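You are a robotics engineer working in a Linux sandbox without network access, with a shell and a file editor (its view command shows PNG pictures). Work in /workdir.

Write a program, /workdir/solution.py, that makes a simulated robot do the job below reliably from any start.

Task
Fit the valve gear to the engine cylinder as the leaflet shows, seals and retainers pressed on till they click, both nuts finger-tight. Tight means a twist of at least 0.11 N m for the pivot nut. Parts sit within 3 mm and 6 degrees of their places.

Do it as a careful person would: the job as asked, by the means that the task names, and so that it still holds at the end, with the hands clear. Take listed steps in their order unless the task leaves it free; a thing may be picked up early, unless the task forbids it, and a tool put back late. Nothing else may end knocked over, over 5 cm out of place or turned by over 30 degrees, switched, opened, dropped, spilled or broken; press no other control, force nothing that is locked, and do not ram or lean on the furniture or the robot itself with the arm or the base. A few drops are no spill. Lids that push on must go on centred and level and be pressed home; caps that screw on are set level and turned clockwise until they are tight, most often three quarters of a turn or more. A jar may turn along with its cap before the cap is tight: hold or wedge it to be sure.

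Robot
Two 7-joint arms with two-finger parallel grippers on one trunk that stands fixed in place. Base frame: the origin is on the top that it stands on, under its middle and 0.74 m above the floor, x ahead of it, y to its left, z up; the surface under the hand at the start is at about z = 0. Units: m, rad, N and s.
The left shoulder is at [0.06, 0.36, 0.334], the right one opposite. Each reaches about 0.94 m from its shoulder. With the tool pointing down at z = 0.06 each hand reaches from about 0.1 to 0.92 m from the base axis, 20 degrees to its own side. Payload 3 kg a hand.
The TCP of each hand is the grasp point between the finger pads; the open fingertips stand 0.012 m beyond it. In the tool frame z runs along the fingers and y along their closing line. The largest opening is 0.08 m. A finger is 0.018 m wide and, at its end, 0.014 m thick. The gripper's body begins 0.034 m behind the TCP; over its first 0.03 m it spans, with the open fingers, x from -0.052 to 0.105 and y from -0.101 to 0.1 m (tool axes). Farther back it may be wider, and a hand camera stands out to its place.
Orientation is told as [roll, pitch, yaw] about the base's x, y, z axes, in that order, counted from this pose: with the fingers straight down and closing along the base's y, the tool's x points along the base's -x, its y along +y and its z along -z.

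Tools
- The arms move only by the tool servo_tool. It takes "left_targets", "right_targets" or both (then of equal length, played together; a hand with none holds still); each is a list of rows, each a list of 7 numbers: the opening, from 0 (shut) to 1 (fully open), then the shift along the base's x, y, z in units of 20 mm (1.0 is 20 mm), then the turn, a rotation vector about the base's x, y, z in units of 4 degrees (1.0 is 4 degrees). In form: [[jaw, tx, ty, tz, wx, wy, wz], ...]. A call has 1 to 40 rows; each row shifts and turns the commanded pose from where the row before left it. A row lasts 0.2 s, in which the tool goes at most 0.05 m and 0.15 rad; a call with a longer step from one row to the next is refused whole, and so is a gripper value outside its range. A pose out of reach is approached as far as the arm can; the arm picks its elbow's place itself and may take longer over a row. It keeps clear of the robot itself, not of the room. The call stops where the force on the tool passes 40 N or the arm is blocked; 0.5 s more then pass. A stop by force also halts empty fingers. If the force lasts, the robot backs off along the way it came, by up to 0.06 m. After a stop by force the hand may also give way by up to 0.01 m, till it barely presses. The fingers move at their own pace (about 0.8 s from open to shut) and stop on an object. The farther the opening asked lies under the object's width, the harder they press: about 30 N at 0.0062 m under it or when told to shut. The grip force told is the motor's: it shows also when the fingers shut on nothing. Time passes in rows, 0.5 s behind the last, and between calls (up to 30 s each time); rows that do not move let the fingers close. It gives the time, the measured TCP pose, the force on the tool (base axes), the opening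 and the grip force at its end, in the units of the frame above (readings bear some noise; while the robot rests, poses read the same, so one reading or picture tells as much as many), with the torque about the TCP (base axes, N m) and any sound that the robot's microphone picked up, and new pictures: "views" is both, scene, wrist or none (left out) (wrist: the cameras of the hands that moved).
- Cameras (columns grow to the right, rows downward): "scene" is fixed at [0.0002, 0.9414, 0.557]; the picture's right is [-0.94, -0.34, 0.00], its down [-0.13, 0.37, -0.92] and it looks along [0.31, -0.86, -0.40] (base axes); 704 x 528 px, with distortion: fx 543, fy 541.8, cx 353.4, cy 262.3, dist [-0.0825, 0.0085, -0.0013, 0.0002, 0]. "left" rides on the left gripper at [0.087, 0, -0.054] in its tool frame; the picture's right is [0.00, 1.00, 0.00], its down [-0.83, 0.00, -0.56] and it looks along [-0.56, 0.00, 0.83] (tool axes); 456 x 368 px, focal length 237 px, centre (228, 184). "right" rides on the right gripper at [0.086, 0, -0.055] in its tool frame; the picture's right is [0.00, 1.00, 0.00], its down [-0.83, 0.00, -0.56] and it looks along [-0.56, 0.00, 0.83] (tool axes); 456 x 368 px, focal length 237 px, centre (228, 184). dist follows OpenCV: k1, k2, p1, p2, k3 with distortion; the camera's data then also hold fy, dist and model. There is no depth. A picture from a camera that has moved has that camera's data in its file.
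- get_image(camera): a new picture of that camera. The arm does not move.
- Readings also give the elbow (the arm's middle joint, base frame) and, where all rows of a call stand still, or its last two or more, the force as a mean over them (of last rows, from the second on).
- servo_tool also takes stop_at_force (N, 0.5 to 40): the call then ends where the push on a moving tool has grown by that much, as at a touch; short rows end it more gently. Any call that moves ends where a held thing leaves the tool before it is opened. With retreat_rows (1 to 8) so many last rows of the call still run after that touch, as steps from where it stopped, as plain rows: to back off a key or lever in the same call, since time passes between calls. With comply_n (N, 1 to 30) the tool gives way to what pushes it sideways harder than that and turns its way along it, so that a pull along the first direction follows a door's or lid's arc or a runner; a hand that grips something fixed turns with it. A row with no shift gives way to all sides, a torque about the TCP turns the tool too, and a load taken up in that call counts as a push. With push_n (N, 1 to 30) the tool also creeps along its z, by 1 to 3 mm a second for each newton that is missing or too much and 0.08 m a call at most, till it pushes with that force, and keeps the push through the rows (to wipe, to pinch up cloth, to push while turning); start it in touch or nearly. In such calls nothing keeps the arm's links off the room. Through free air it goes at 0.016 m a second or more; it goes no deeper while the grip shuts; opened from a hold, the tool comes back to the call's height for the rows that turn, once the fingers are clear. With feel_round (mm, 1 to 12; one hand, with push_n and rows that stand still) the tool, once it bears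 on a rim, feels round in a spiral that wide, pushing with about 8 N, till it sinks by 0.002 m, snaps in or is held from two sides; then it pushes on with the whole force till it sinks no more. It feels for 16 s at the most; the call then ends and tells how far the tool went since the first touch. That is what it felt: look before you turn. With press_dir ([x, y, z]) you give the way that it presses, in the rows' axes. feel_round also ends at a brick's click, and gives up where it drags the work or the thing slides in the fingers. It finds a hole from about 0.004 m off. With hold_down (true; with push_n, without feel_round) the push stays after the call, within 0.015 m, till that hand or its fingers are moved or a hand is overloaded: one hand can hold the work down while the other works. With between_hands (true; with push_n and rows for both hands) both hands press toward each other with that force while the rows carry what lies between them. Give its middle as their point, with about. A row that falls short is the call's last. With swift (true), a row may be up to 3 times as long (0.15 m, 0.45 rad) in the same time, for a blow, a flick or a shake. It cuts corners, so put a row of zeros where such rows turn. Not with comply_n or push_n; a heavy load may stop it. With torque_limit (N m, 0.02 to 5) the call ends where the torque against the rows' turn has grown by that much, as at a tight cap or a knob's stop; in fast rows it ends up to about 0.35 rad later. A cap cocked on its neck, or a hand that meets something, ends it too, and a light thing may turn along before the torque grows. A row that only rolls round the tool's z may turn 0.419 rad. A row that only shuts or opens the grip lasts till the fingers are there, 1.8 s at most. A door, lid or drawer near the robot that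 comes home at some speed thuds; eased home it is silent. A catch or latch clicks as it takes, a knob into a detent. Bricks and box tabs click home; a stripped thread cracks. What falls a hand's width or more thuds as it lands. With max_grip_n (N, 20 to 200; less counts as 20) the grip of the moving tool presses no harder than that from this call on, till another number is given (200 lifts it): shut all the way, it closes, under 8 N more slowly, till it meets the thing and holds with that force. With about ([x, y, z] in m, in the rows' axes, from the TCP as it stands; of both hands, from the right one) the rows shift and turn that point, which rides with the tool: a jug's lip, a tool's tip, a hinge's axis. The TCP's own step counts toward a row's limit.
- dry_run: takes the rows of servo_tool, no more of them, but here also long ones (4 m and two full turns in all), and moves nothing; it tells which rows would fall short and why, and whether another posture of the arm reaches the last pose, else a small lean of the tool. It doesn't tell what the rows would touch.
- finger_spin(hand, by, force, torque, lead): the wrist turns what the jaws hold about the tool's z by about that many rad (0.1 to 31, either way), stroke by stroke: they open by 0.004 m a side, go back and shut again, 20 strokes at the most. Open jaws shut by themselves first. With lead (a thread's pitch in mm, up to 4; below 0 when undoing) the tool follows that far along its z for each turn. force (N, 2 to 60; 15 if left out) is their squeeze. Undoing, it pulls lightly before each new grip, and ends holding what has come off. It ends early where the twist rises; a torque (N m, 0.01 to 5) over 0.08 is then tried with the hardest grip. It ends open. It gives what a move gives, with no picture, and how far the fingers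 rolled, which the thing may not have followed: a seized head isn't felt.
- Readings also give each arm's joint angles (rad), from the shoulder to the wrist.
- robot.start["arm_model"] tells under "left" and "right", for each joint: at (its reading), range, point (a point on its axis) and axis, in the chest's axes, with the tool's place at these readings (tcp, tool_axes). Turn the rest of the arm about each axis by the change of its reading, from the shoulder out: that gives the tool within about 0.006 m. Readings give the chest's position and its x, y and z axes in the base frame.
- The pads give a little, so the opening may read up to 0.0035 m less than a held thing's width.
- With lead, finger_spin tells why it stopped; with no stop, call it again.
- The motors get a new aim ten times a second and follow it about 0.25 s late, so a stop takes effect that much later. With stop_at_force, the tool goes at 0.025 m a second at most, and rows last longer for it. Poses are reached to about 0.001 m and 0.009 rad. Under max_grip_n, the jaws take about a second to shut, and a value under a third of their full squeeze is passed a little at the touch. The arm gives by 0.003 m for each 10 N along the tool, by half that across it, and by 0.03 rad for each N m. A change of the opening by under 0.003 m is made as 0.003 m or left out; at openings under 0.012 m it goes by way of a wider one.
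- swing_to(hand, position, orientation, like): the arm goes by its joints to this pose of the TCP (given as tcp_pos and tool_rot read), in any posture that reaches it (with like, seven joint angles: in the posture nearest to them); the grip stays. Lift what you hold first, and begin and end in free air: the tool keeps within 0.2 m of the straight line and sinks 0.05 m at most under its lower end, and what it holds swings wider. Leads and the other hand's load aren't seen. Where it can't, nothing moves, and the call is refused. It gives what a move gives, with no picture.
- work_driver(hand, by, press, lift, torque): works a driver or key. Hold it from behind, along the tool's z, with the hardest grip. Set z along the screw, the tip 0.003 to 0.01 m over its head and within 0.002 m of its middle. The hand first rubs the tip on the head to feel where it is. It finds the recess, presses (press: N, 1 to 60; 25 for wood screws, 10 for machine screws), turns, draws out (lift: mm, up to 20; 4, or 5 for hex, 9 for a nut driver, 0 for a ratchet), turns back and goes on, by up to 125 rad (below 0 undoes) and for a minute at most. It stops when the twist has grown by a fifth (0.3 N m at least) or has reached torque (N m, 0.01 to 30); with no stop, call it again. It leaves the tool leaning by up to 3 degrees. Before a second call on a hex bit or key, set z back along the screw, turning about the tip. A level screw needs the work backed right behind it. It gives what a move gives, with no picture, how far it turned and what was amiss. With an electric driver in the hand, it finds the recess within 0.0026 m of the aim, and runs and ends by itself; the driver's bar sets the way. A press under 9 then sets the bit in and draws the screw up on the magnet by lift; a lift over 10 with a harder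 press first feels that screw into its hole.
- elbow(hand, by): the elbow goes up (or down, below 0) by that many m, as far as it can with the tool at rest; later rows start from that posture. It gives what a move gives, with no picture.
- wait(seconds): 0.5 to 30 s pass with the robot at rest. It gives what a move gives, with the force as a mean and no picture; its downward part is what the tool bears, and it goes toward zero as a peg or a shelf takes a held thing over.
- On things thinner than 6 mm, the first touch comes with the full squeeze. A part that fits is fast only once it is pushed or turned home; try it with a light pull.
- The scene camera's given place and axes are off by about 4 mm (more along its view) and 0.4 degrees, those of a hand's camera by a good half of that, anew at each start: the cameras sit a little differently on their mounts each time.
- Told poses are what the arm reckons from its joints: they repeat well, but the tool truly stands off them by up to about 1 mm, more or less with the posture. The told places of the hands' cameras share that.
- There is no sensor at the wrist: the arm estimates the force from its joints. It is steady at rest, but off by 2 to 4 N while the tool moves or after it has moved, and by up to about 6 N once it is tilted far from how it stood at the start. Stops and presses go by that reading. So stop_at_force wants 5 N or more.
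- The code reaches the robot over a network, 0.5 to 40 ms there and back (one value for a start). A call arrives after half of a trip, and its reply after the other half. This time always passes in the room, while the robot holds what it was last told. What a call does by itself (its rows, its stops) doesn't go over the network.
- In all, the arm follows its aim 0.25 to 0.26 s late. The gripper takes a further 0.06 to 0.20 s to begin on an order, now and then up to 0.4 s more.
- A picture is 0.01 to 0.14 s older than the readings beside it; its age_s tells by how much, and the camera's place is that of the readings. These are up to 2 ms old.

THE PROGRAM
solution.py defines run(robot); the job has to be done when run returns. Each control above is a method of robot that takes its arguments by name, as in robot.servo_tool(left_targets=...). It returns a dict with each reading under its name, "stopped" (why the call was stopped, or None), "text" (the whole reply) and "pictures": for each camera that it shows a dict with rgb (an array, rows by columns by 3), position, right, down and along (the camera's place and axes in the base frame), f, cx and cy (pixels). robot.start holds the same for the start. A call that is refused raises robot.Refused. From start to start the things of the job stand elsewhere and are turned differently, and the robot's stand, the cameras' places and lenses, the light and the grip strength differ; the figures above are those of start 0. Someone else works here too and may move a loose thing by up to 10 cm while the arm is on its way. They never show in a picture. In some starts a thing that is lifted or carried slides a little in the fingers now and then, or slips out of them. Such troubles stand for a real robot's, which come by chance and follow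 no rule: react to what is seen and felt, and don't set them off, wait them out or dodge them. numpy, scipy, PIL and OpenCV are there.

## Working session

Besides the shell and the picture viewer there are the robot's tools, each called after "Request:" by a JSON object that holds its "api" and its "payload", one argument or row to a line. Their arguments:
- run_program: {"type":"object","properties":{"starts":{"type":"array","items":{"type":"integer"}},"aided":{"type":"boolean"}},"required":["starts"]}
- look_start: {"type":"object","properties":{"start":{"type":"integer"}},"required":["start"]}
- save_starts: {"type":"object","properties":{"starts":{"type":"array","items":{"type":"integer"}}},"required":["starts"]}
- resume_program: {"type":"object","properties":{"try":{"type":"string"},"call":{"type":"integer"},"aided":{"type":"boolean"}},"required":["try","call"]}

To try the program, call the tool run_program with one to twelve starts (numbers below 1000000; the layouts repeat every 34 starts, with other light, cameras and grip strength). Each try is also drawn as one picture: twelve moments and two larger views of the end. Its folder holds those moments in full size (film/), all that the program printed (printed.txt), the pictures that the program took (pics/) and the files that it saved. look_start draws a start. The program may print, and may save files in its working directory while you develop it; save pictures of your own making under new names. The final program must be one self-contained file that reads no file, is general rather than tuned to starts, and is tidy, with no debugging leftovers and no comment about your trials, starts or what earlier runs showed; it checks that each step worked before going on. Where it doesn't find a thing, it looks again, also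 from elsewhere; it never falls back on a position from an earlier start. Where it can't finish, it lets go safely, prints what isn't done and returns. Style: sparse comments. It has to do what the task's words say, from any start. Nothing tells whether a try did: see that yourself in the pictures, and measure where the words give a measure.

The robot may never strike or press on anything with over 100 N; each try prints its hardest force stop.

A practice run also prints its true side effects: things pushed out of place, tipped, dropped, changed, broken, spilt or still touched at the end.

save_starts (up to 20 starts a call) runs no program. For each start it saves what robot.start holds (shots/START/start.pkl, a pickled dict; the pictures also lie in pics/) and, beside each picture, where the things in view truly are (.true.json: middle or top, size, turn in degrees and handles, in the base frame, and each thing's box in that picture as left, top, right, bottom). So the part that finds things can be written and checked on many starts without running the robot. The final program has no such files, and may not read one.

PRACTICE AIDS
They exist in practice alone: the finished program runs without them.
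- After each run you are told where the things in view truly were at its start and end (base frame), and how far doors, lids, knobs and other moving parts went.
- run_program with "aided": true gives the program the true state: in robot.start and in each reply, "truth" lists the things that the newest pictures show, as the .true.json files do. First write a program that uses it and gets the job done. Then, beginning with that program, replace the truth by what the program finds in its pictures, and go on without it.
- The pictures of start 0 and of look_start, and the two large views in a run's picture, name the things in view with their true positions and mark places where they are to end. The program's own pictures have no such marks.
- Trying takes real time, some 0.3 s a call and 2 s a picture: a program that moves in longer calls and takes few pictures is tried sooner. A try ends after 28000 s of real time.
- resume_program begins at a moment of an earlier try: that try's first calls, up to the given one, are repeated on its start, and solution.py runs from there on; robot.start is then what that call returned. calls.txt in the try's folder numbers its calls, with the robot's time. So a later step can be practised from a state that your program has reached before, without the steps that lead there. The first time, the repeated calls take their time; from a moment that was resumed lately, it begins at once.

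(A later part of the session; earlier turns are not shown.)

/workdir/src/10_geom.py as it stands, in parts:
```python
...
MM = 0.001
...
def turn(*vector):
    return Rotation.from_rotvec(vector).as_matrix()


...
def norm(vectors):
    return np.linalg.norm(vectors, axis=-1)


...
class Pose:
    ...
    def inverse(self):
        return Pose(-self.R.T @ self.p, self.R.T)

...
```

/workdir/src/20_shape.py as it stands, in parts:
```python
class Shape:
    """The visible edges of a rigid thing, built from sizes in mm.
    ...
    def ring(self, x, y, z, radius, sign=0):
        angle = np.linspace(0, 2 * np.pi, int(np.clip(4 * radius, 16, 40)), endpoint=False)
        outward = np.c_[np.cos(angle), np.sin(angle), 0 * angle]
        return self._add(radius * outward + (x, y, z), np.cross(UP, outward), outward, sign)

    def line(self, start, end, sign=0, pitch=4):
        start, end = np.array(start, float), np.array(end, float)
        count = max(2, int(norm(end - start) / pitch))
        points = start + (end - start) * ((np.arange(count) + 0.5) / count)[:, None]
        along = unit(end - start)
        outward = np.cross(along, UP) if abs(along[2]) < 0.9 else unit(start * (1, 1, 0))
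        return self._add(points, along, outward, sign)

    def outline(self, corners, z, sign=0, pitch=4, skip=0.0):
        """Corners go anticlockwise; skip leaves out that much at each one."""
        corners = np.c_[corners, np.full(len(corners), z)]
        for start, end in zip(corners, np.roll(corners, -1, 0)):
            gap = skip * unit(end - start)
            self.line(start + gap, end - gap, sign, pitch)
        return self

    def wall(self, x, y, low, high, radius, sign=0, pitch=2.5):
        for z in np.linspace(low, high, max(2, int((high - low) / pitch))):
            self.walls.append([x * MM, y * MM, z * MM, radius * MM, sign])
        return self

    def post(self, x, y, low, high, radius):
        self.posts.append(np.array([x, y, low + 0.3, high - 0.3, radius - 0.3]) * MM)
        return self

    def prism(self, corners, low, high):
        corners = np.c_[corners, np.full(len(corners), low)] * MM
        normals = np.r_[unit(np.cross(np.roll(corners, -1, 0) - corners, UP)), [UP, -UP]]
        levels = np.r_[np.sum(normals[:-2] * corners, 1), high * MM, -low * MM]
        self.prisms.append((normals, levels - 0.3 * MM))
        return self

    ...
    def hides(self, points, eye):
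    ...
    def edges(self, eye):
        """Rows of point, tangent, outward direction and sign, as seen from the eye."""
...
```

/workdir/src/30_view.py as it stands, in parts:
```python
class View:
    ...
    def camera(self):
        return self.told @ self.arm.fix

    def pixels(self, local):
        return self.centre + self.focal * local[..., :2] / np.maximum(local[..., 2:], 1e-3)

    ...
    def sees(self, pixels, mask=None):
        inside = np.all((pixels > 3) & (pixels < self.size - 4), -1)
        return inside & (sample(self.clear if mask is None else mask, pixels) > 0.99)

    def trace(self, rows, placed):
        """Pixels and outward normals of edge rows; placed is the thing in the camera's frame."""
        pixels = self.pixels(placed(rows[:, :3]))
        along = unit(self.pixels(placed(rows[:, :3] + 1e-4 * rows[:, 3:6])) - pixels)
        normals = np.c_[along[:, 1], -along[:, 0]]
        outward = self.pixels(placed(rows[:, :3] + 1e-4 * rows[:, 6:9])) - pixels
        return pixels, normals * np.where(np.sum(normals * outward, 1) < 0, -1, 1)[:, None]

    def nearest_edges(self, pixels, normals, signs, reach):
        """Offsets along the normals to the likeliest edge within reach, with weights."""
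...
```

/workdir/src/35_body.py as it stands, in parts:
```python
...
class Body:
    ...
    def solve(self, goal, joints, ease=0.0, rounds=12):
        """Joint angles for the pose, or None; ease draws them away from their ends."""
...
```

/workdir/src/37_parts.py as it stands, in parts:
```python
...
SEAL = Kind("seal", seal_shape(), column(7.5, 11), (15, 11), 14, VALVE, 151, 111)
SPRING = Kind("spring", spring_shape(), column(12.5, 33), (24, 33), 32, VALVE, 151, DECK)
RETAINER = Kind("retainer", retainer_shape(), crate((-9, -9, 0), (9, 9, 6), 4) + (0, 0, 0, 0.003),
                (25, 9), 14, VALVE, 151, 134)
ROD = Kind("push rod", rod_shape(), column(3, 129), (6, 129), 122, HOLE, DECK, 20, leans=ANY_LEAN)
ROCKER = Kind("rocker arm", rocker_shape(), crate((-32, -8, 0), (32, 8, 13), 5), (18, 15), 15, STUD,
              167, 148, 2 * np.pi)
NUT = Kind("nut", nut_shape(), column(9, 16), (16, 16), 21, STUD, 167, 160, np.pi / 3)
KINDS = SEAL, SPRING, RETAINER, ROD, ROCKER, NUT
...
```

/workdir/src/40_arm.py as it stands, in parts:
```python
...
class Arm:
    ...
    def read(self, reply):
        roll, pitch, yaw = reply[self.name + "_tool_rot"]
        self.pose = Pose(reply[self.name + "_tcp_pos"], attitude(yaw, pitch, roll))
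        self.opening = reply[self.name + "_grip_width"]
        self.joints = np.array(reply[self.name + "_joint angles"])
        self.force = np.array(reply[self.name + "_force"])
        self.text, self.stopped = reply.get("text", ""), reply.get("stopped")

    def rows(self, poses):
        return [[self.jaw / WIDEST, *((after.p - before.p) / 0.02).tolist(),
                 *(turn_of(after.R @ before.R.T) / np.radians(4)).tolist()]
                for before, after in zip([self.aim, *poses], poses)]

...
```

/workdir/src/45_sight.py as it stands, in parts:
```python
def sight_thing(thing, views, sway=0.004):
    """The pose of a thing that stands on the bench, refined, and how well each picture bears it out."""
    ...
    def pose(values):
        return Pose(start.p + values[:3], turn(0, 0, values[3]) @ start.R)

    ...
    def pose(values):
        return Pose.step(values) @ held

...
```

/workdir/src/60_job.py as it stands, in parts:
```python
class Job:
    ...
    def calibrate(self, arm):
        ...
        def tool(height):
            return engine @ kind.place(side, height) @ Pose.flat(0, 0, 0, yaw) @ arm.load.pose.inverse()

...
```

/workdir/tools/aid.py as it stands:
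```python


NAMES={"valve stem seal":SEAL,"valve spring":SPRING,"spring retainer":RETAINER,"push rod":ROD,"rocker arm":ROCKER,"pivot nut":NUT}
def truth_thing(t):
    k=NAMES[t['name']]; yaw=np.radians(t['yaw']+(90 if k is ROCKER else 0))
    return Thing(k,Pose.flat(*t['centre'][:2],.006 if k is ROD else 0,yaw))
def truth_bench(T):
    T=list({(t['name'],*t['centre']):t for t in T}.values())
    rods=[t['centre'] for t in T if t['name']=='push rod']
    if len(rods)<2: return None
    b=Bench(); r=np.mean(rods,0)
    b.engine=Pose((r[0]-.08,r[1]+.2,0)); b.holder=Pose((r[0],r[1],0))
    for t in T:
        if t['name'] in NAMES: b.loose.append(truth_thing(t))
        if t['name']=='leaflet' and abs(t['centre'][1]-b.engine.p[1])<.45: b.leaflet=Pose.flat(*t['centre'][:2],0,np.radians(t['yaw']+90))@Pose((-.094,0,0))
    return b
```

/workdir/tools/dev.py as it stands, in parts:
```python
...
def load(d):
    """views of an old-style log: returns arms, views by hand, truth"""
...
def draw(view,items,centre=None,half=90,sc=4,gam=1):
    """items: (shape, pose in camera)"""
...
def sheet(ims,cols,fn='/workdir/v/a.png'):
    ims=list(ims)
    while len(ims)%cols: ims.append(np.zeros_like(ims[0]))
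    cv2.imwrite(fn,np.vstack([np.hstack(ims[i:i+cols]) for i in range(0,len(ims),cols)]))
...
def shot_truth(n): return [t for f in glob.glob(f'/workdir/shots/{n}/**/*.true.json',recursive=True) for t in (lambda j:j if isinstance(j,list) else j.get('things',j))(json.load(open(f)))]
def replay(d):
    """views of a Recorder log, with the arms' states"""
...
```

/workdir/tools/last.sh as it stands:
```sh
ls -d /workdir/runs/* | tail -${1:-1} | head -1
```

```bash
cd /workdir && cat $(tools/last.sh)/log.txt | cut -c1-260 | grep -v '^ see\|^ at'
```

```text
12
calib left [-0.15 -1.27  4.28] [-3.52 -2.73  2.36] [ 0.07 -0.56 -0.7 ] -4.435733759863298 [0.69 0.74 0.76 0.78 0.78]
calib right [0.56 1.14 0.93] [-1.65  3.11 -2.3 ] [ 0.33  0.28 -0.86] -3.813499249206086 [0.64 0.62 0.66 0.68 0.58]
seal -21 right True [241.   5.   0.] lean 0.00
 held 0.0135 [-0.74 -0.29 14.12] [ 0.03 -0.15 -0.03] 0.31797016843781567
 engine [0.07 0.05 0.42] [0.63 0.62] load [-0.16 -0.04 -0.02] 0.4473957535131633
   settled [ -0.26  -0.13 153.84] [ 0.8 -0.4 -0.7] 0.0135 []
   in [  0.35  -0.02 148.04] [-0.2  1.2 -0.8] 0.0135 ['stopped in row 11 (right hand): the force on the t']
   felt [  0.78  -0.67 111.55] [2.5 0.5 0.2] 0.0135 ['the right tool went since the first touch: [0.0003', 'stopped in row 2 (right hand): it sank and bears a']
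   down [  0.68  -0.77 116.25] [ 0.5  0.7 -0.9] 0.0135 []
   home [  0.91  -0.77 109.75] [-1.  -1.1 -1.3] 0.0135 ['heard: snap', 'stopped in row 20 (right hand): the force on the t']
   open [  0.91  -0.67 109.75] [-0.6 -0.6 -1.8] 0.0195 []
seal 21 right False [345. 193.   0.] lean -0.19
 held 0.0135 [ 0.55  0.   16.12] [-0.01 -0.05  0.1 ] 0.11828217563852421
 staged [0.4  0.36 0.  ]
seal 21 left True [400.   360.    -0.86] lean 0.00
 held 0.0135 [-0.52  0.14 14.08] [-0.02  0.03 -0.05] 0.22360042286029858
 engine [-0.3  -0.14  0.11] [0.8  0.83] load [-0.6  -0.38 -0.07] 0.34681408324682966
   settled [  0.02  -0.   153.98] [1.1 0.4 0.4] 0.0135 []
   in [  1.02  -0.2  147.28] [-0.1 -0.4 -0.4] 0.0135 ['stopped in row 11 (left hand): the force on the to']
   felt [  1.82   0.42 110.99] [ 0.6 -0.2  3.1] 0.0135 ['the left tool went since the first touch: [0.0007,', 'stopped in row 2 (left hand): it sank and bears ag']
   down [  1.52   0.72 116.69] [ 0.2 -0.5 -1.4] 0.0135 []
   home [  1.62   0.38 109.89] [ 0.6  0.4 -0.3] 0.0135 ['heard: snap', 'stopped in row 18 (left hand): the force on the to']
   open [  1.62   0.45 109.79] [ 1.1 -1.1  0.2] 0.0203 []
spring -21 left True [205.  56.   0.] lean 0.00
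 held 0.0226 [-1.02 -0.01 32.61] [0.03 0.57 0.04] 0.33256727739578146
 engine [ 0.26 -0.16  0.11] [0.82 0.8 ] load [-0.01 -0.57  0.  ] 0.5674892371294914
   settled [ -0.17  -0.16 153.98] [ 2.  -0.9  0.8] 0.0226 []
   in [ -0.07  -0.06 144.68] [ 0.7 -0.7  0.3] 0.0226 []
   down [ -0.27   0.04 111.98] [ 1.  -0.5  0.4] 0.0226 []
   home [  0.03  -0.16 103.78] [0.8 0.1 1.1] 0.0226 ['stopped in row 13 (left hand): the force on the to']
   open [  0.03  -0.16 103.68] [1.  0.2 0.7] 0.0286 []
spring 21 left True [382. 218.   0.] lean 0.00
 held 0.0231 [-0.21 -0.55 32.59] [ 0.25 -0.21  0.14] 0.43650404989148894
 engine [-0.21 -0.16  0.17] [0.84 0.79] load [ 0.03 -0.03  0.02] 0.6500377007681769
   settled [  0.32   0.15 153.92] [-0.1 -1.1 -0.9] 0.0231 []
   in [ -0.18   0.05 144.32] [1.2 0.2 0.3] 0.0231 []
   down [  0.22   0.15 111.52] [ 1.4 -0.1 -1.1] 0.0231 []
   home [  0.92   0.05 103.52] [ 1.9 -0.1  1.2] 0.0231 ['stopped in row 11 (left hand): the force on the to']
   open [ -0.28  -0.45 103.72] [ 1.   0.8 -0.2] 0.0291 []
retainer -21 right True [367. 262.   0.] lean 0.00
 held 0.0239 [ 0.46  0.11 14.43] [-0.19 -0.59  0.04] 0.46976941610466616
 engine [ 0.12 -0.23 -0.02] [0.59 0.54] load [ 0.05 -0.18  0.01] 0.5368672550593833
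   settled [ -0.18  -0.02 153.75] [ 0.7 -0.5  0.9] 0.0239 []
   in [ -0.18  -0.22 149.35] [-0.2 -0.4 -1.4] 0.0239 ['stopped in row 7 (right hand): the force on the to']
   felt [ -0.8   -0.36 136.25] [ 1.6 -0.8 -0.5] 0.0239 ['the right tool went since the first touch: [-0.000', 'stopped in row 2 (right hand): it sank and bears a']
   down [ -0.9   -0.26 139.35] [ 2.2  0.  -1.6] 0.0239 []
   home [  0.15  -0.12 130.25] [ 2.2 -2.5  0.8] 0.0237 ['heard: snap', 'stopped in row 21 (right hand): the force on the t']
   open [ -0.67  -0.15 130.35] [ 1.7 -1.7 -1.1] 0.0296 []
retainer 21 right True [147. 225.   0.] lean 0.00
 held 0.0234 [ 0.07  0.04 13.89] [-0.05 -0.78 -0.  ] 0.41286407261307967
 engine [-0.03  0.04  0.33] [0.61 0.57] load [ 0.11 -0.05  0.03] 0.5436520207092223
   settled [  0.39  -0.03 153.52] [ 2.  -2.1  0.3] 0.0234 []
   in [ -0.21  -0.33 148.62] [-1.   0.9 -1.3] 0.0234 ['stopped in row 11 (right hand): the force on the t']
   felt [ -0.31  -0.44 136.92] [-0.3  2.  -2.4] 0.0234 ['the right tool went since the first touch: [-0.000', 'stopped in row 2 (right hand): it sank and bears a']
   down [ -0.21  -0.56 139.82] [-0.3 -0.5 -3.6] 0.0234 []
   home [ -0.27  -0.21 136.52] [-1.  -1.5  1. ] 0.0234 ['stopped in row 17 (right hand): the force on the t']
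   open [ -0.39  -0.36 135.42] [-1.  2.  0.] 0.0302 []
push rod -21 right True [420. -96.   6.] lean 0.00
 held 0.0052 [ -0.65   0.09 122.88] [-0.01 -0.2  -0.15] 0.4050885896340042
 engine [-0.24 -0.1   0.16] [0.55 0.56] load [-0.23  0.03  0.03] 0.6053814524053651
   settled [ -0.08  -0.19 109.3 ] [ 1.4 -0.3 -1.8] 0.0052 []
   in [ 0.02 -0.19 98.8 ] [ 1.5 -0.7  0.6] 0.0052 []
   down [-0.38  0.01 26.4 ] [-0.4  0.1 -0.4] 0.0052 []
   home [ 0.12  0.21 19.5 ] [0.2 0.5 0.1] 0.0052 ['stopped in row 13 (right hand): the force on the t']
   open [ 0.12  0.21 19.4 ] [ 0.1  0.7 -0.5] 0.0112 []
push rod 21 right True [ 420. -144.    6.] lean 0.00
 held 0.0052 [  0.42   0.17 123.24] [-0.26 -0.13  0.04] 0.4061884206524673
 engine [-0.39 -0.21  0.24] [0.61 0.62] load [-0.11  0.06  0.02] 0.7035456692981735
   settled [  0.07   0.38 109.06] [-0.6 -1.8 -1.7] 0.0052 []
   in [ 0.07  0.18 98.76] [ 0.6 -0.3 -0.9] 0.0052 []
   down [ 0.17 -0.17 26.36] [ 0.   0.2 -0.7] 0.0052 []
   home [ 0.47  0.33 19.96] [ 1.6 -1.4 -0.3] 0.0052 ['stopped in row 12 (right hand): the force on the t']
   open [ 0.17  0.03 19.76] [ 1.3 -0.9 -2.1] 0.0112 []
rocker arm -21 right True [233. 205.   0.] lean 0.00
 held 0.0172 [-1.02  0.05 15.59] [-0.02  0.38  4.1 ] 0.5182349061994627
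 engine [-0.05 -0.06  0.23] [0.52 0.58] load [-0.   -0.04  0.02] 0.45898964074810145
   settled [ -0.18  -0.33 170.02] [ 0.5  0.9 -1.4] 0.0172 []
   in [  0.22  -0.1  160.02] [ 1.1 -0.6 -2.9] 0.0172 []
   down [  0.12   0.1  154.02] [ 1.9 -0.7 -1.3] 0.0172 []
   home [  0.12   0.2  143.12] [ 0.7 -0.5 -1. ] 0.0172 ['stopped in row 15 (right hand): the force on the t']
   open [  0.12   0.1  143.02] [ 0.8 -0.5 -1.4] 0.0231 []
rocker arm 21 left True [ 299. -211.    0.] lean 0.00
 held 0.0172 [-0.63 -0.56 15.89] [ 0.1   0.25 -2.64] 0.5224658266523656
 engine [-0.11 -0.33  0.39] [0.82 0.85] load [ 0.03 -0.06  0.04] 0.526475095114864
   settled [  0.06  -0.32 170.28] [0.1 0.7 0. ] 0.0172 []
   in [ -0.24   0.18 160.48] [ 2.   0.2 -0.7] 0.0172 []
   down [  0.06   0.08 154.48] [ 1.5 -0.6 -0.4] 0.0172 []
   home [  0.16   0.18 141.88] [1.1 0.3 3.7] 0.0172 []
   open [  0.06  -0.12 140.58] [ 1.4 -1.   0.4] 0.0231 []
nut -21 left True [ 250. -103.    0.] lean 0.00
 held 0.0153 [-0.21 -0.34 21.48] [ 0.1   0.24 -0.51] 0.37404493733313277
 engine [-0.04 -0.19  0.4 ] [0.87 0.83] load [ 0.23 -0.3   0.03] 0.5292504748152737
   settled [  0.28   0.05 170.19] [1.8 0.4 0.1] 0.0153 []
   on [  0.48   0.25 161.19] [ 1.3 -0.7  0.1] 0.0153 ['stopped in row 12 (left hand): the force on the to']
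   spun [  0.44   1.41 155.19] [ 0.9 -0.6 -1.5] 0.0255 ['fingers rolled: 19.897', 'strokes: 7']
['fingers rolled: 19.897', 'strokes: 7']
   spun [ -0.77   0.19 151.39] [ 0.9 -0.7 -1.6] 0.0255 ['fingers rolled: 16.93', 'strokes: 8', 'stopped: the twist at the wrist rose to the torque']
['fingers rolled: 16.93', 'strokes: 8', 'stopped: the twist at the wrist rose to the torque asked for']
nut 21 right True [318. -61.   0.] lean 0.00
 held 0.0153 [-0.18  0.07 21.05] [ 0.02 -0.04  0.52] 0.4049654312238867
 engine [-0.16 -0.05  0.22] [0.84 0.79] load [0.01 0.01 0.  ] 0.4553804162364423
   settled [ -0.22   0.17 169.39] [-0.1 -1.5 -0.3] 0.0153 []
   on [  0.28  -0.43 161.29] [ 0.  -1.8  1.1] 0.0153 ['stopped in row 12 (right hand): the force on the t']
   spun [ -0.8   -0.12 156.29] [ 0.4  0.8 -2.4] 0.0255 ['fingers rolled: 19.548', 'strokes: 7']
['fingers rolled: 19.548', 'strokes: 7']
   spun [  0.65  -1.13 152.79] [-1.1 -0.7 -0.5] 0.0255 ['fingers rolled: 15.708', 'strokes: 6']
['fingers rolled: 15.708', 'strokes: 6']
   spun [  0.06  -0.13 152.29] [-0.1 -0.7 -0.9] 0.0255 ['fingers rolled: 1.518', 'strokes: 3', 'stopped: the twist at the wrist rose to the torque']
['fingers rolled: 1.518', 'strokes: 3', 'stopped: the twist at the wrist rose to the torque asked for']
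```

```bash
cd /workdir && ls runs/017_start2 runs/017_start2/film | head -40; cat > /tmp/t.py <<'E'
exec(open('/workdir/tools/dev.py').read())
st,log=pickle.load(open('/workdir/runs/017_start2/rec.pkl','rb'))
def ex(o): return [l[:160] for l in o['text'].split('\n') if not l.startswith(('t:','left_','right_','chest','left joints','right joints','stopped: None'))]
for i,(n,k,o) in enumerate(log):
    if k.get('stop_at_force')==32 or n=='finger_spin' or 'feel_round' in k: print(i,n,o['t'],ex(o))
for i,(n,k,o) in enumerate(log):
    if n=='get_image':
        T=[(t['name'][-6:],t['centre'][2]) for t in o['truth'] if t['centre'][2]>.1 and t['name'] in NAMES and abs(t['centre'][0]-.35)<.04]
        if i>190 and i<270: print(i,T)
print(json.dumps(log[-3][2].get('truth',[None])[:2]))
E
OMP_NUM_THREADS=1 python3 /tmp/t.py | cut -c1-420
```

```text
runs/017_start2:
calls.txt
film
film.png
log.txt
pics
printed.txt
rec.pkl
solution.py

runs/017_start2/film:
00_0s.png
01_23s.png
02_51s.png
03_79s.png
04_114s.png
05_146s.png
06_196s.png
07_245s.png
08_305s.png
09_377s.png
10_593s.png
11_789s.png
56 servo_tool 63.8 ['the right tool went since the first touch: [0.0003, -0.0004, -0.0364]', 'stopped in row 2 (right hand): it sank and bears again, or is held from two sides; the commanded pose is now the measured one']
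58 servo_tool 69.3 ['heard: snap', "stopped in row 20 (right hand): the force on the tool changed by as much as was asked; the commanded pose now lies on the row's line, as far along as the tool g"]
107 servo_tool 138.4 ['the left tool went since the first touch: [0.0007, 0.0008, -0.0361]', 'stopped in row 2 (left hand): it sank and bears again, or is held from two sides; the commanded pose is now the measured one']
109 servo_tool 143.5 ['heard: snap', "stopped in row 18 (left hand): the force on the tool changed by as much as was asked; the commanded pose now lies on the row's line, as far along as the tool go"]
197 servo_tool 239.3 ['the right tool went since the first touch: [-0.0008, -0.0003, -0.0129]', 'stopped in row 2 (right hand): it sank and bears again, or is held from two sides; the commanded pose is now the measured one']
199 servo_tool 245.0 ['heard: snap', "stopped in row 21 (right hand): the force on the tool changed by as much as was asked; the commanded pose now lies on the row's line, as far along as the tool g"]
227 servo_tool 275.0 ['the right tool went since the first touch: [-0.0003, -0.0006, 0.0]', 'stopped in row 2 (right hand): it sank and bears again, or is held from two sides; the commanded pose is now the measured one']
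229 servo_tool 279.7 ["stopped in row 17 (right hand): the force on the tool changed by as much as was asked; the commanded pose now lies on the row's line, as far along as the tool g"]
384 finger_spin 516.2 ['fingers rolled: 19.897', 'strokes: 7']
386 finger_spin 592.7 ['fingers rolled: 16.93', 'strokes: 8', 'stopped: the twist at the wrist rose to the torque asked for']
417 finger_spin 697.5 ['fingers rolled: 19.548', 'strokes: 7']
419 finger_spin 757.0 ['fingers rolled: 15.708', 'strokes: 6']
421 finger_spin 779.9 ['fingers rolled: 1.518', 'strokes: 3', 'stopped: the twist at the wrist rose to the torque asked for']
191 [('spring', 0.122), ('spring', 0.122), ('m seal', 0.117), ('tainer', 0.199), ('m seal', 0.117)]
193 [('spring', 0.122), ('spring', 0.122), ('m seal', 0.117), ('tainer', 0.167), ('m seal', 0.117)]
200 [('spring', 0.122), ('spring', 0.122), ('m seal', 0.117), ('tainer', 0.139), ('m seal', 0.117)]
203 [('spring', 0.122), ('spring', 0.122), ('m seal', 0.117), ('tainer', 0.139), ('m seal', 0.117)]
210 [('spring', 0.122), ('spring', 0.122), ('m seal', 0.117), ('tainer', 0.139), ('m seal', 0.117)]
213 [('spring', 0.122), ('spring', 0.122), ('m seal', 0.117), ('tainer', 0.139), ('m seal', 0.117)]
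216 [('spring', 0.122), ('spring', 0.122), ('m seal', 0.117), ('tainer', 0.139), ('m seal', 0.117)]
218 [('spring', 0.122), ('spring', 0.122), ('m seal', 0.117), ('tainer', 0.139), ('m seal', 0.117)]
222 [('spring', 0.122), ('spring', 0.122), ('m seal', 0.117), ('tainer', 0.139), ('m seal', 0.117), ('tainer', 0.2)]
224 [('spring', 0.122), ('spring', 0.122), ('m seal', 0.117), ('tainer', 0.139), ('m seal', 0.117), ('tainer', 0.167)]
230 [('spring', 0.122), ('spring', 0.122), ('m seal', 0.117), ('tainer', 0.139), ('m seal', 0.117), ('tainer', 0.141)]
233 [('spring', 0.122), ('spring', 0.122), ('m seal', 0.117), ('tainer', 0.139), ('m seal', 0.117), ('tainer', 0.14)]
239 [('spring', 0.122), ('spring', 0.122), ('m seal', 0.117), ('tainer', 0.139), ('m seal', 0.117), ('tainer', 0.14)]
242 [('spring', 0.122), ('spring', 0.122), ('m seal', 0.117), ('tainer', 0.139), ('m seal', 0.117), ('tainer', 0.14)]
245 [('spring', 0.122), ('spring', 0.122), ('m seal', 0.117), ('tainer', 0.139), ('m seal', 0.117), ('tainer', 0.14)]
247 [('spring', 0.122), ('spring', 0.122), ('m seal', 0.117), ('tainer', 0.139), ('m seal', 0.117), ('tainer', 0.14)]
252 [('spring', 0.122), ('sh rod', 0.216), ('spring', 0.122), ('m seal', 0.117), ('tainer', 0.139), ('m seal', 0.117), ('tainer', 0.14)]
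254 [('spring', 0.122), ('sh rod', 0.183), ('spring', 0.122), ('m seal', 0.117), ('tainer', 0.139), ('m seal', 0.117), ('tainer', 0.14)]
262 [('spring', 0.122), ('spring', 0.122), ('m seal', 0.117), ('tainer', 0.139), ('m seal', 0.117), ('tainer', 0.14)]
265 [('spring', 0.122), ('spring', 0.122), ('m seal', 0.117), ('tainer', 0.139), ('m seal', 0.117), ('tainer', 0.14)]
[{"name": "valve spring", "centre": [0.365, 0.059, 0.122], "size": [0.024, 0.024, 0.033], "yaw": -135.0, "tilt": 0, "foot_top_z": [0.105, 0.138]}, {"name": "push rod", "centre": [0.315, 0.059, 0.085], "size": [0.006, 0.006, 0.129], "yaw": -90.0, "tilt": 0, "foot_top_z": [0.02, 0.149]}]
```

View /workdir/runs/017_start2/film.png

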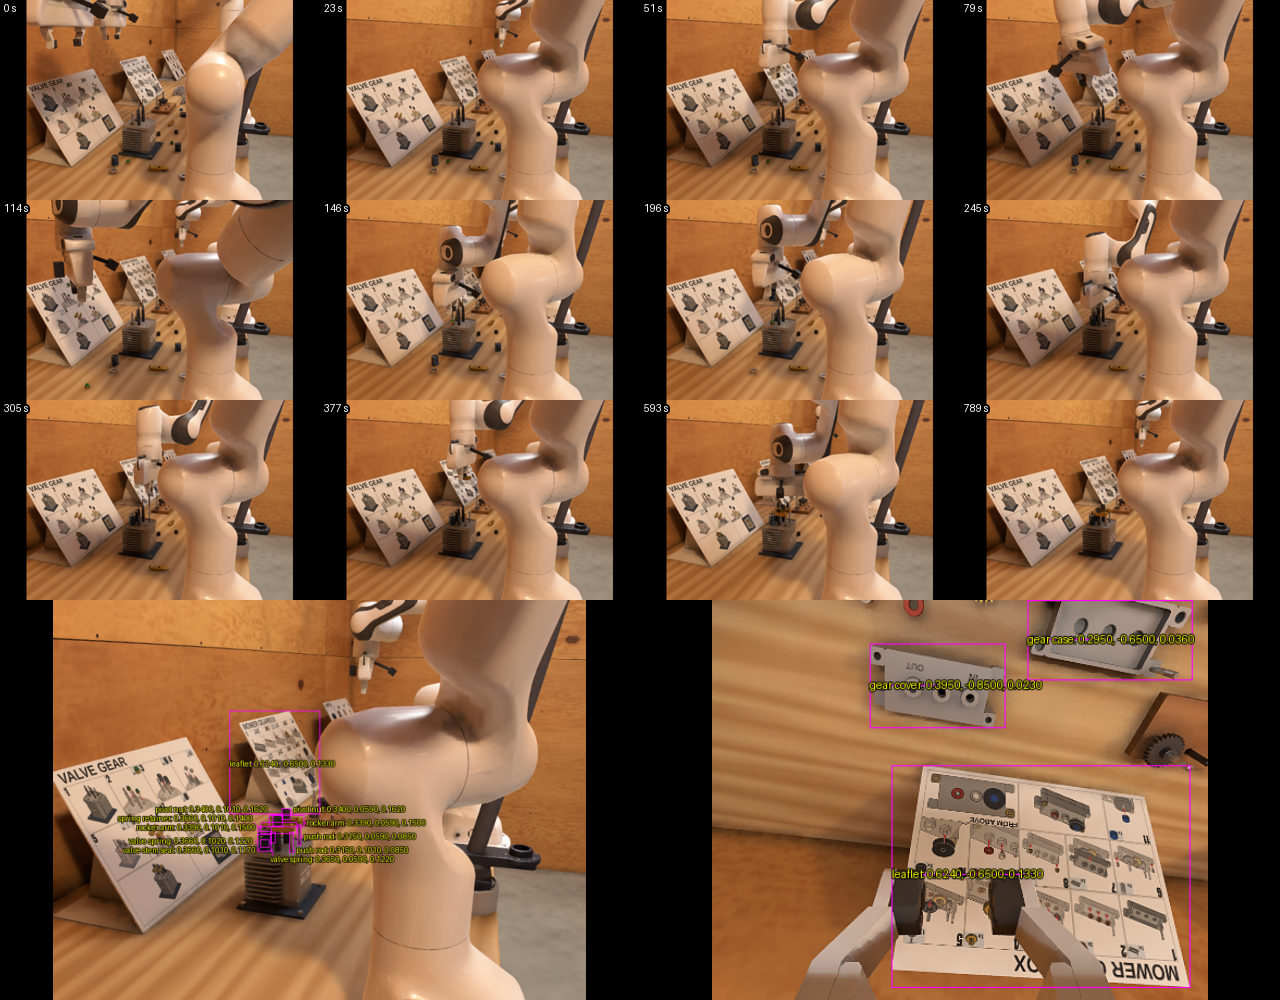

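```bash
cd /workdir && cat > /tmp/t.py <<'E'
exec(open('/workdir/tools/dev.py').read())
arms,V,log=replay('/workdir/runs/017_start2')
E=Pose((.34,.08,0))
for h in arms:
    W=[v for v in V[3:13] if v.arm.name==h]; arms[h].fix,arms[h].engine,s=calibrate(E,W); print(s)
ims=[]
for i,v in enumerate(V):
    for t in v.truth:
        if t['name'] in NAMES and t['centre'][2]<.08 and norm(np.array(t['centre'][:2])-v.tool.p[:2])<.01 and v.tool.p[2]-t['foot_top_z'][1]<.06 and v.opening>t['size'][0]*0+.01:
            th=truth_thing(t)
            if th.kind is ROD or v.opening<th.kind.width+.005: continue
            p,s=sight_thing(th,[v]); ims.append(draw(v,[(th.kind.shape,v.camera.inverse()@p)] if 0 else [(Shape().ring(0,0,-500,1),v.camera.inverse()@p)],(0,0,.006),half=50 if th.kind is not ROCKER else 50,sc=3,gam=.7)); print(i,t['name'],end=';')
sheet(ims[:20],5)
E
OMP_NUM_THREADS=1 python3 /tmp/t.py
```

```text
[0.69 0.74 0.76 0.78 0.78]
[0.64 0.62 0.66 0.68 0.58]
14 valve stem seal;15 valve stem seal;22 valve stem seal;23 valve stem seal;26 valve stem seal;27 valve stem seal;34 valve spring;35 valve spring;42 valve spring;43 valve spring;50 spring retainer;51 spring retainer;58 spring retainer;59 spring retainer;82 rocker arm;83 rocker arm;90 rocker arm;91 rocker arm;98 pivot nut;99 pivot nut;108 pivot nut;109 pivot nut;
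```

View /workdir/v/a.png

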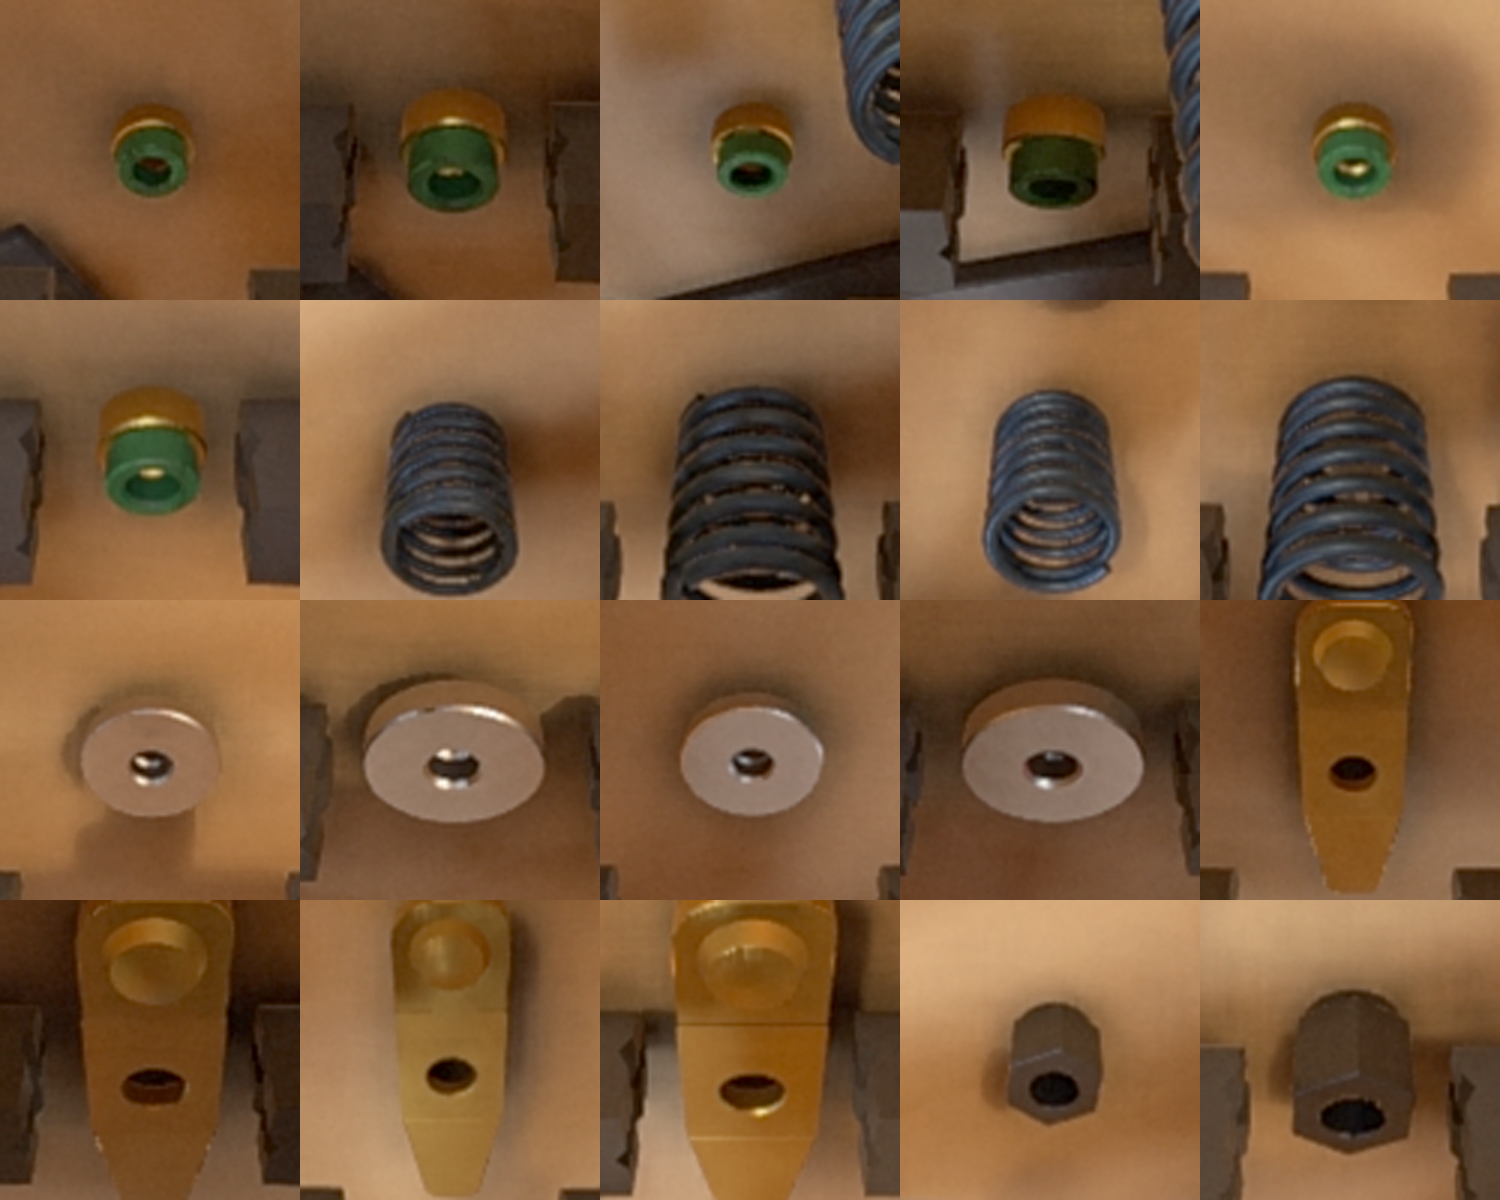

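```bash
cd /workdir && cat > tools/dims.py <<'E'
exec(open('/workdir/tools/dev.py').read())
def groups(dirs):
    G={k:[] for k in KINDS}
    for d in dirs:
        arms,V,log=replay(d); T0=[t for v in V[:3] for t in v.truth]; E=truth_bench(T0+log[0][2].get('truth',[])).engine
        for h in arms:
            W=[v for v in V[2:14] if v.arm.name==h and norm(v.tool.p-E.p-(0,0,.225))<.06 and v.opening>.07]; arms[h].fix,arms[h].engine,s=calibrate(E,W)
        seen={}
        for v in V:
            for t in v.truth:
                if t['name'] in NAMES and t['centre'][2]<.08 and norm(np.array(t['centre'])-v.camera.p)<.23 and not(v.opening<NAMES[t['name']].width+.004 and norm(np.array(t['centre'][:2])-v.tool.p[:2])<.02):
                    seen.setdefault((t['name'],*t['centre'],v.arm.name),[truth_thing(t),[]])[1].append(v)
        for th,W in seen.values():
            if len(W)>=3: th.pose,s=sight_thing(th,W); G[th.kind].append((th,W))
    return G
def fit_dims(make,d0,items,rounds=(3,2,2,1.5,1.5,1.5),yawed=False):
    d=np.array(d0,float); X=np.zeros((len(items),4))
    def raw(sh,eye):
        h=sh.hides; sh.hides=lambda p,e:np.zeros(len(p),bool); r=sh.edges(eye); sh.hides=h; return r
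    for reach in rounds:
        A=[];b=[];w=[];sh=make(*d); shs=[make(*(d+.01*e)) for e in np.eye(len(d))]
        for n,(th,W) in enumerate(items):
            def pl(x,v): return v.camera.inverse()@Pose(th.pose.p+x[:3]*MM,turn(0,0,x[3]/30)@th.pose.R)
            for v in W:
                P=pl(X[n],v); eye=P.inverse().p; rows=raw(sh,eye); px,nr=v.trace(rows,P); ok=~sh.hides(rows[:,:3],eye)&v.sees(px)
                off,wt=v.nearest_edges(px,nr,rows[:,9],reach); J=np.zeros((len(px),len(d)+4*len(items)))
                for i,s2 in enumerate(shs):
                    r2=raw(s2,eye)
                    if len(r2)==len(rows): J[:,i]=np.sum((v.pixels(P(r2[:,:3]))-px)*nr,1)/.01
                for i in range(4): J[:,len(d)+4*n+i]=np.sum((v.pixels(pl(X[n]+.01*np.eye(4)[i],v)(rows[:,:3]))-px)*nr,1)/.01
                A.append(J[ok]);b.append(off[ok]);w.append(wt[ok])
        A,b,w=np.vstack(A),np.concatenate(b),np.concatenate(w); ch=np.zeros(A.shape[1])
        pr=np.r_[np.full(len(d),.5),np.tile([.1,.1,10,.1 if yawed else 1e4],len(items))]; cur=np.r_[d-d0,X.ravel()]
        for _ in range(5):
            t=w/(1+((b-A@ch)/(.3*reach))**2)**2; ch=np.linalg.solve(A.T@(t[:,None]*A)+np.diag(pr),A.T@(t*b)-pr*cur)
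        d+=ch[:len(d)]; X+=ch[len(d):].reshape(-1,4)
    print(np.round(d,2),'support %.2f'%np.mean(w*(np.abs(b-A@ch)<.8)),len(items))
    return d,[(sh,Pose(th.pose.p+x[:3]*MM,turn(0,0,x[3]/30)@th.pose.R),W) for (th,W),x in zip(items,X)]
E
cat > /tmp/t.py <<'E'
exec(open('/workdir/tools/dims.py').read())
print({t['name']:(t['size'],t['foot_top_z']) for t in shot_truth(2)})
G=groups(['/workdir/runs/017_start2','/workdir/runs/015_start2']); ims=[]
def show(res,half=45):
    for sh,p,W in res[:2]:
        W=sorted(W,key=lambda v:norm(v.camera.p-p.p))
        for v in W[:2]: ims.append(draw(v,[(sh,v.camera.inverse()@p)],(0,0,.006),half=half,sc=360/2/half,gam=.7))
def seal(r1,h1,r2,h2,r3): return Shape().ring(0,0,h2,r2).ring(0,0,h2,r3).ring(0,0,h1,r2).ring(0,0,0,r1).wall(0,0,1,5,r1).wall(0,0,7.5,10,r2).post(0,0,0,h1,r1).post(0,0,0,h2,r2)
show(fit_dims(seal,(7.3,6.5,6.2,11,3.5),G[SEAL])[1],30)
def ret(r1,h1,h2,r3): return Shape().ring(0,0,h2,r1).ring(0,0,h2,r3,1).ring(0,0,h1,r1).wall(0,0,4.5,8,r1).post(0,0,h1,h2,r1)
show(fit_dims(ret,(12.4,3.5,9,3.5),G[RETAINER])[1],45)
def spr(r1,h1,h2,r2): return Shape().ring(0,0,h2,r1).ring(0,0,h1,r1,1).wall(0,0,3,30,r2,1).post(0,0,0,h2,r1)
show(fit_dims(spr,(12,1.5,31.5,11.8),G[SPRING])[1],60)
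def nut(R,h,r,h0,r0):
    c=[(R*np.cos(a),R*np.sin(a)) for a in np.radians(range(0,360,60))]
    s=Shape().outline(c,h,pitch=2).ring(0,0,h,r,1).ring(0,0,h0,r0,1)
    for k in c: s.line((*k,5),(*k,15),pitch=3)
    return s.prism(c,4,h).post(0,0,h0,5,r0)
show(fit_dims(nut,(9.1,16,4,1,8),G[NUT],yawed=True)[1],36)
sheet(ims,4)
E
OMP_NUM_THREADS=1 python3 /tmp/t.py
```

```text
{'valve spring': ([0.024, 0.024, 0.033], [0.0, 0.033]), 'push rod': ([0.006, 0.006, 0.129], [0.006, 0.135]), 'rocker arm': ([0.018, 0.066, 0.015], [0.0, 0.015]), 'valve stem seal': ([0.015, 0.015, 0.011], [0.0, 0.011]), 'spring retainer': ([0.025, 0.025, 0.009], [0.0, 0.009]), 'pivot nut': ([0.016, 0.018, 0.016], [0.0, 0.016]), 'leaflet': ([0.42, 0.193, 0.265], [0.0, 0.265])}
[ 7.18  5.98  6.19 10.96  3.49] support 0.61 6
[12.5   4.75  8.89  3.49] support 0.61 8
[11.67  1.91 31.7  11.59] support 0.59 8
[ 9.04 15.96  4.15  1.09  7.66] support 0.68 6
```

View /workdir/v/a.png

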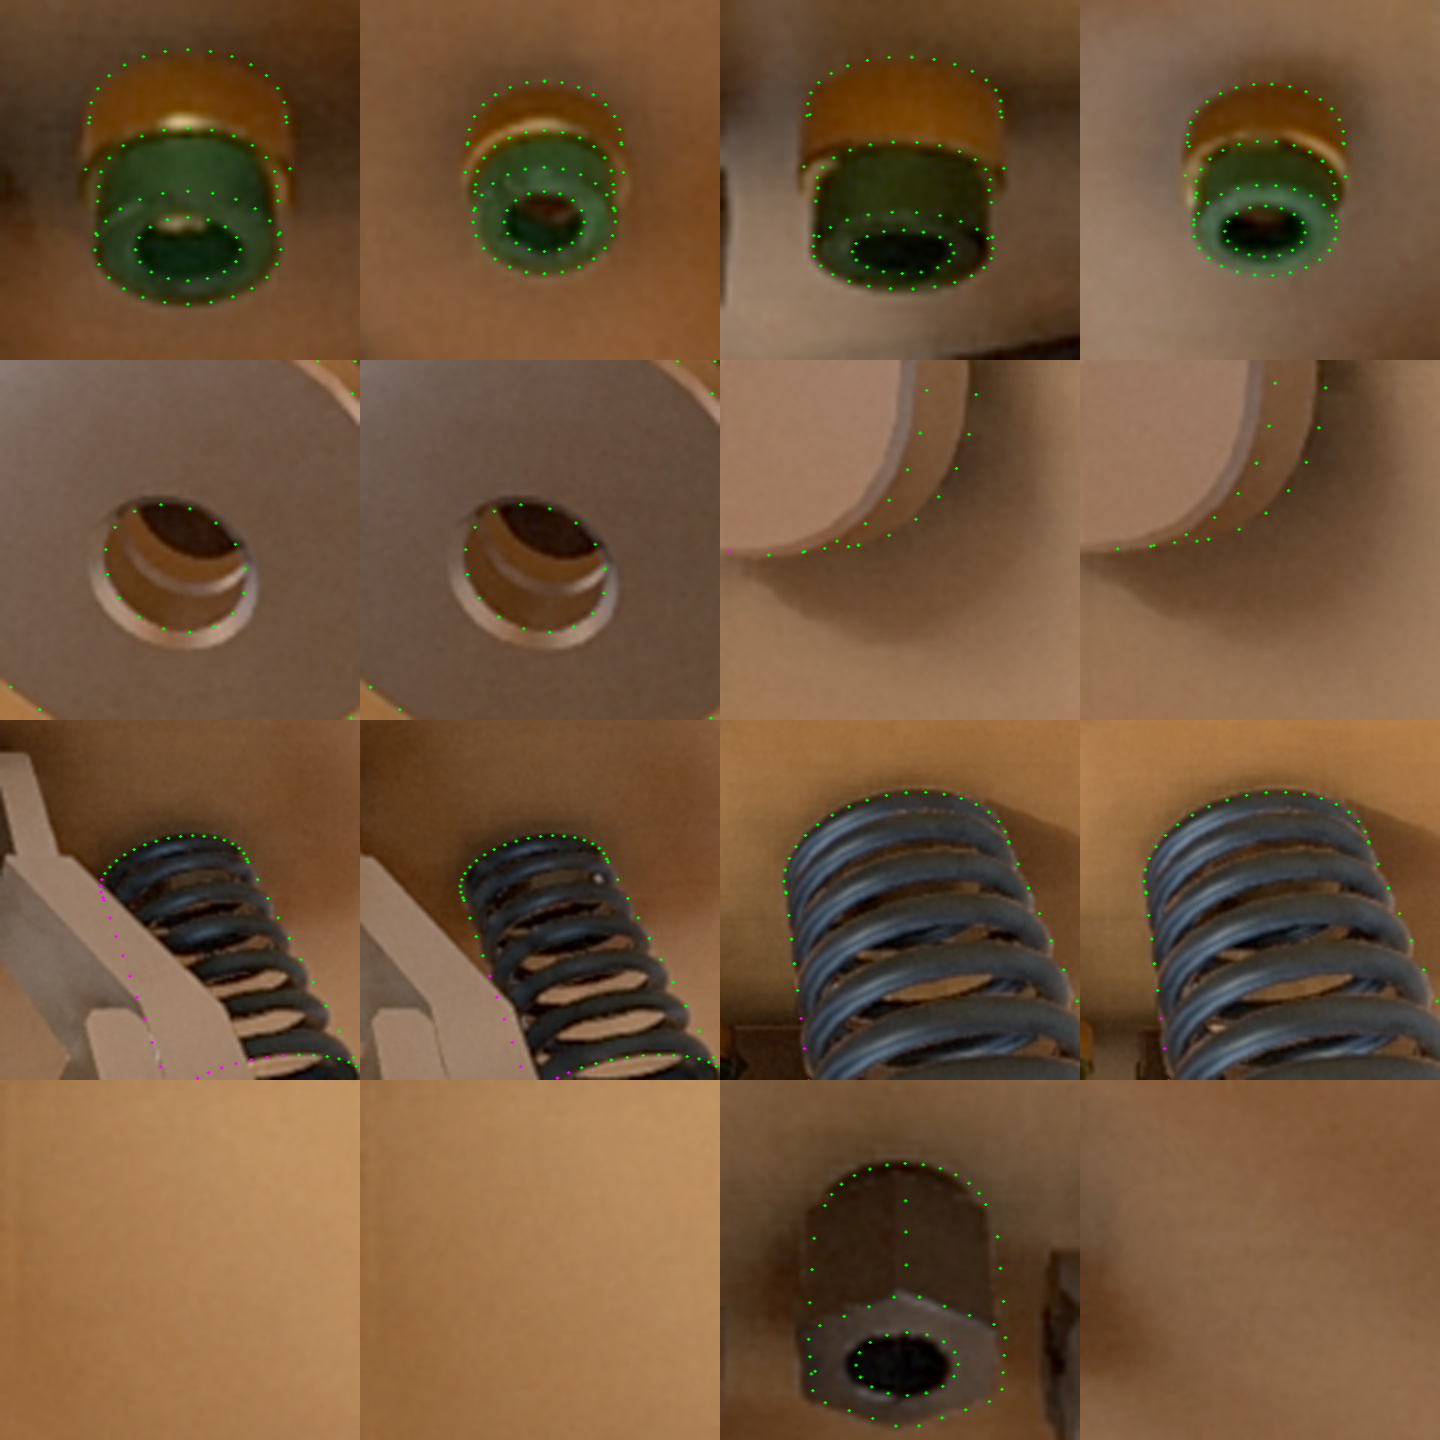

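```bash
cd /workdir && cat > /tmp/t.py <<'E'
exec(open('/workdir/tools/dims.py').read())
G=groups(['/workdir/runs/017_start2','/workdir/runs/015_start2']); ims=[]
def rock(xr,zr,w,xk,zk,xn,zn,wn,rh,zh,xd,rd,zd,wk):
    s=Shape().ring(0,0,zh,rh,1).ring(xd,0,zd,rd)
    pts=[(xn,wn,zn),(xk,wk,zk),(-10,w,zk),(xr+4,w,zr),(xr+1.1,w-1.2,zr),(xr,w-4,zr)]; pts+=[(x,-y,z) for x,y,z in pts[::-1]]
    for a,b,n in zip(pts,pts[1:]+pts[:1],[9,8,7,2,2,3,2,2,7,8,9,4]): s.line(a,b,pitch=norm(np.subtract(a,b))/(n+.5))
    return s
items=[(th,[v for v in W if norm(v.camera.p-th.pose.p)>.085]) for th,W in G[ROCKER]]
d,res=fit_dims(rock,(-33,12,9,11,12,33,10,4.5,4.6,12,-25,6,12,9),items,yawed=True,rounds=(4,3,2,2,1.5,1.5))
for sh,p,W in res:
    W=sorted(W,key=lambda v:norm(v.camera.p-p.p))
    for v in W[:4]: ims.append(draw(v,[(sh,v.camera.inverse()@p)],(0,0,.006),half=90,sc=2,gam=.7))
sheet(ims[:12],4)
E
OMP_NUM_THREADS=1 python3 /tmp/t.py
```

```text
[-33.46  11.6    9.09  10.1   11.75  32.72  11.57   4.65   4.12  12.08 -24.92   6.07  12.06   9.1 ] support 0.69 7
```

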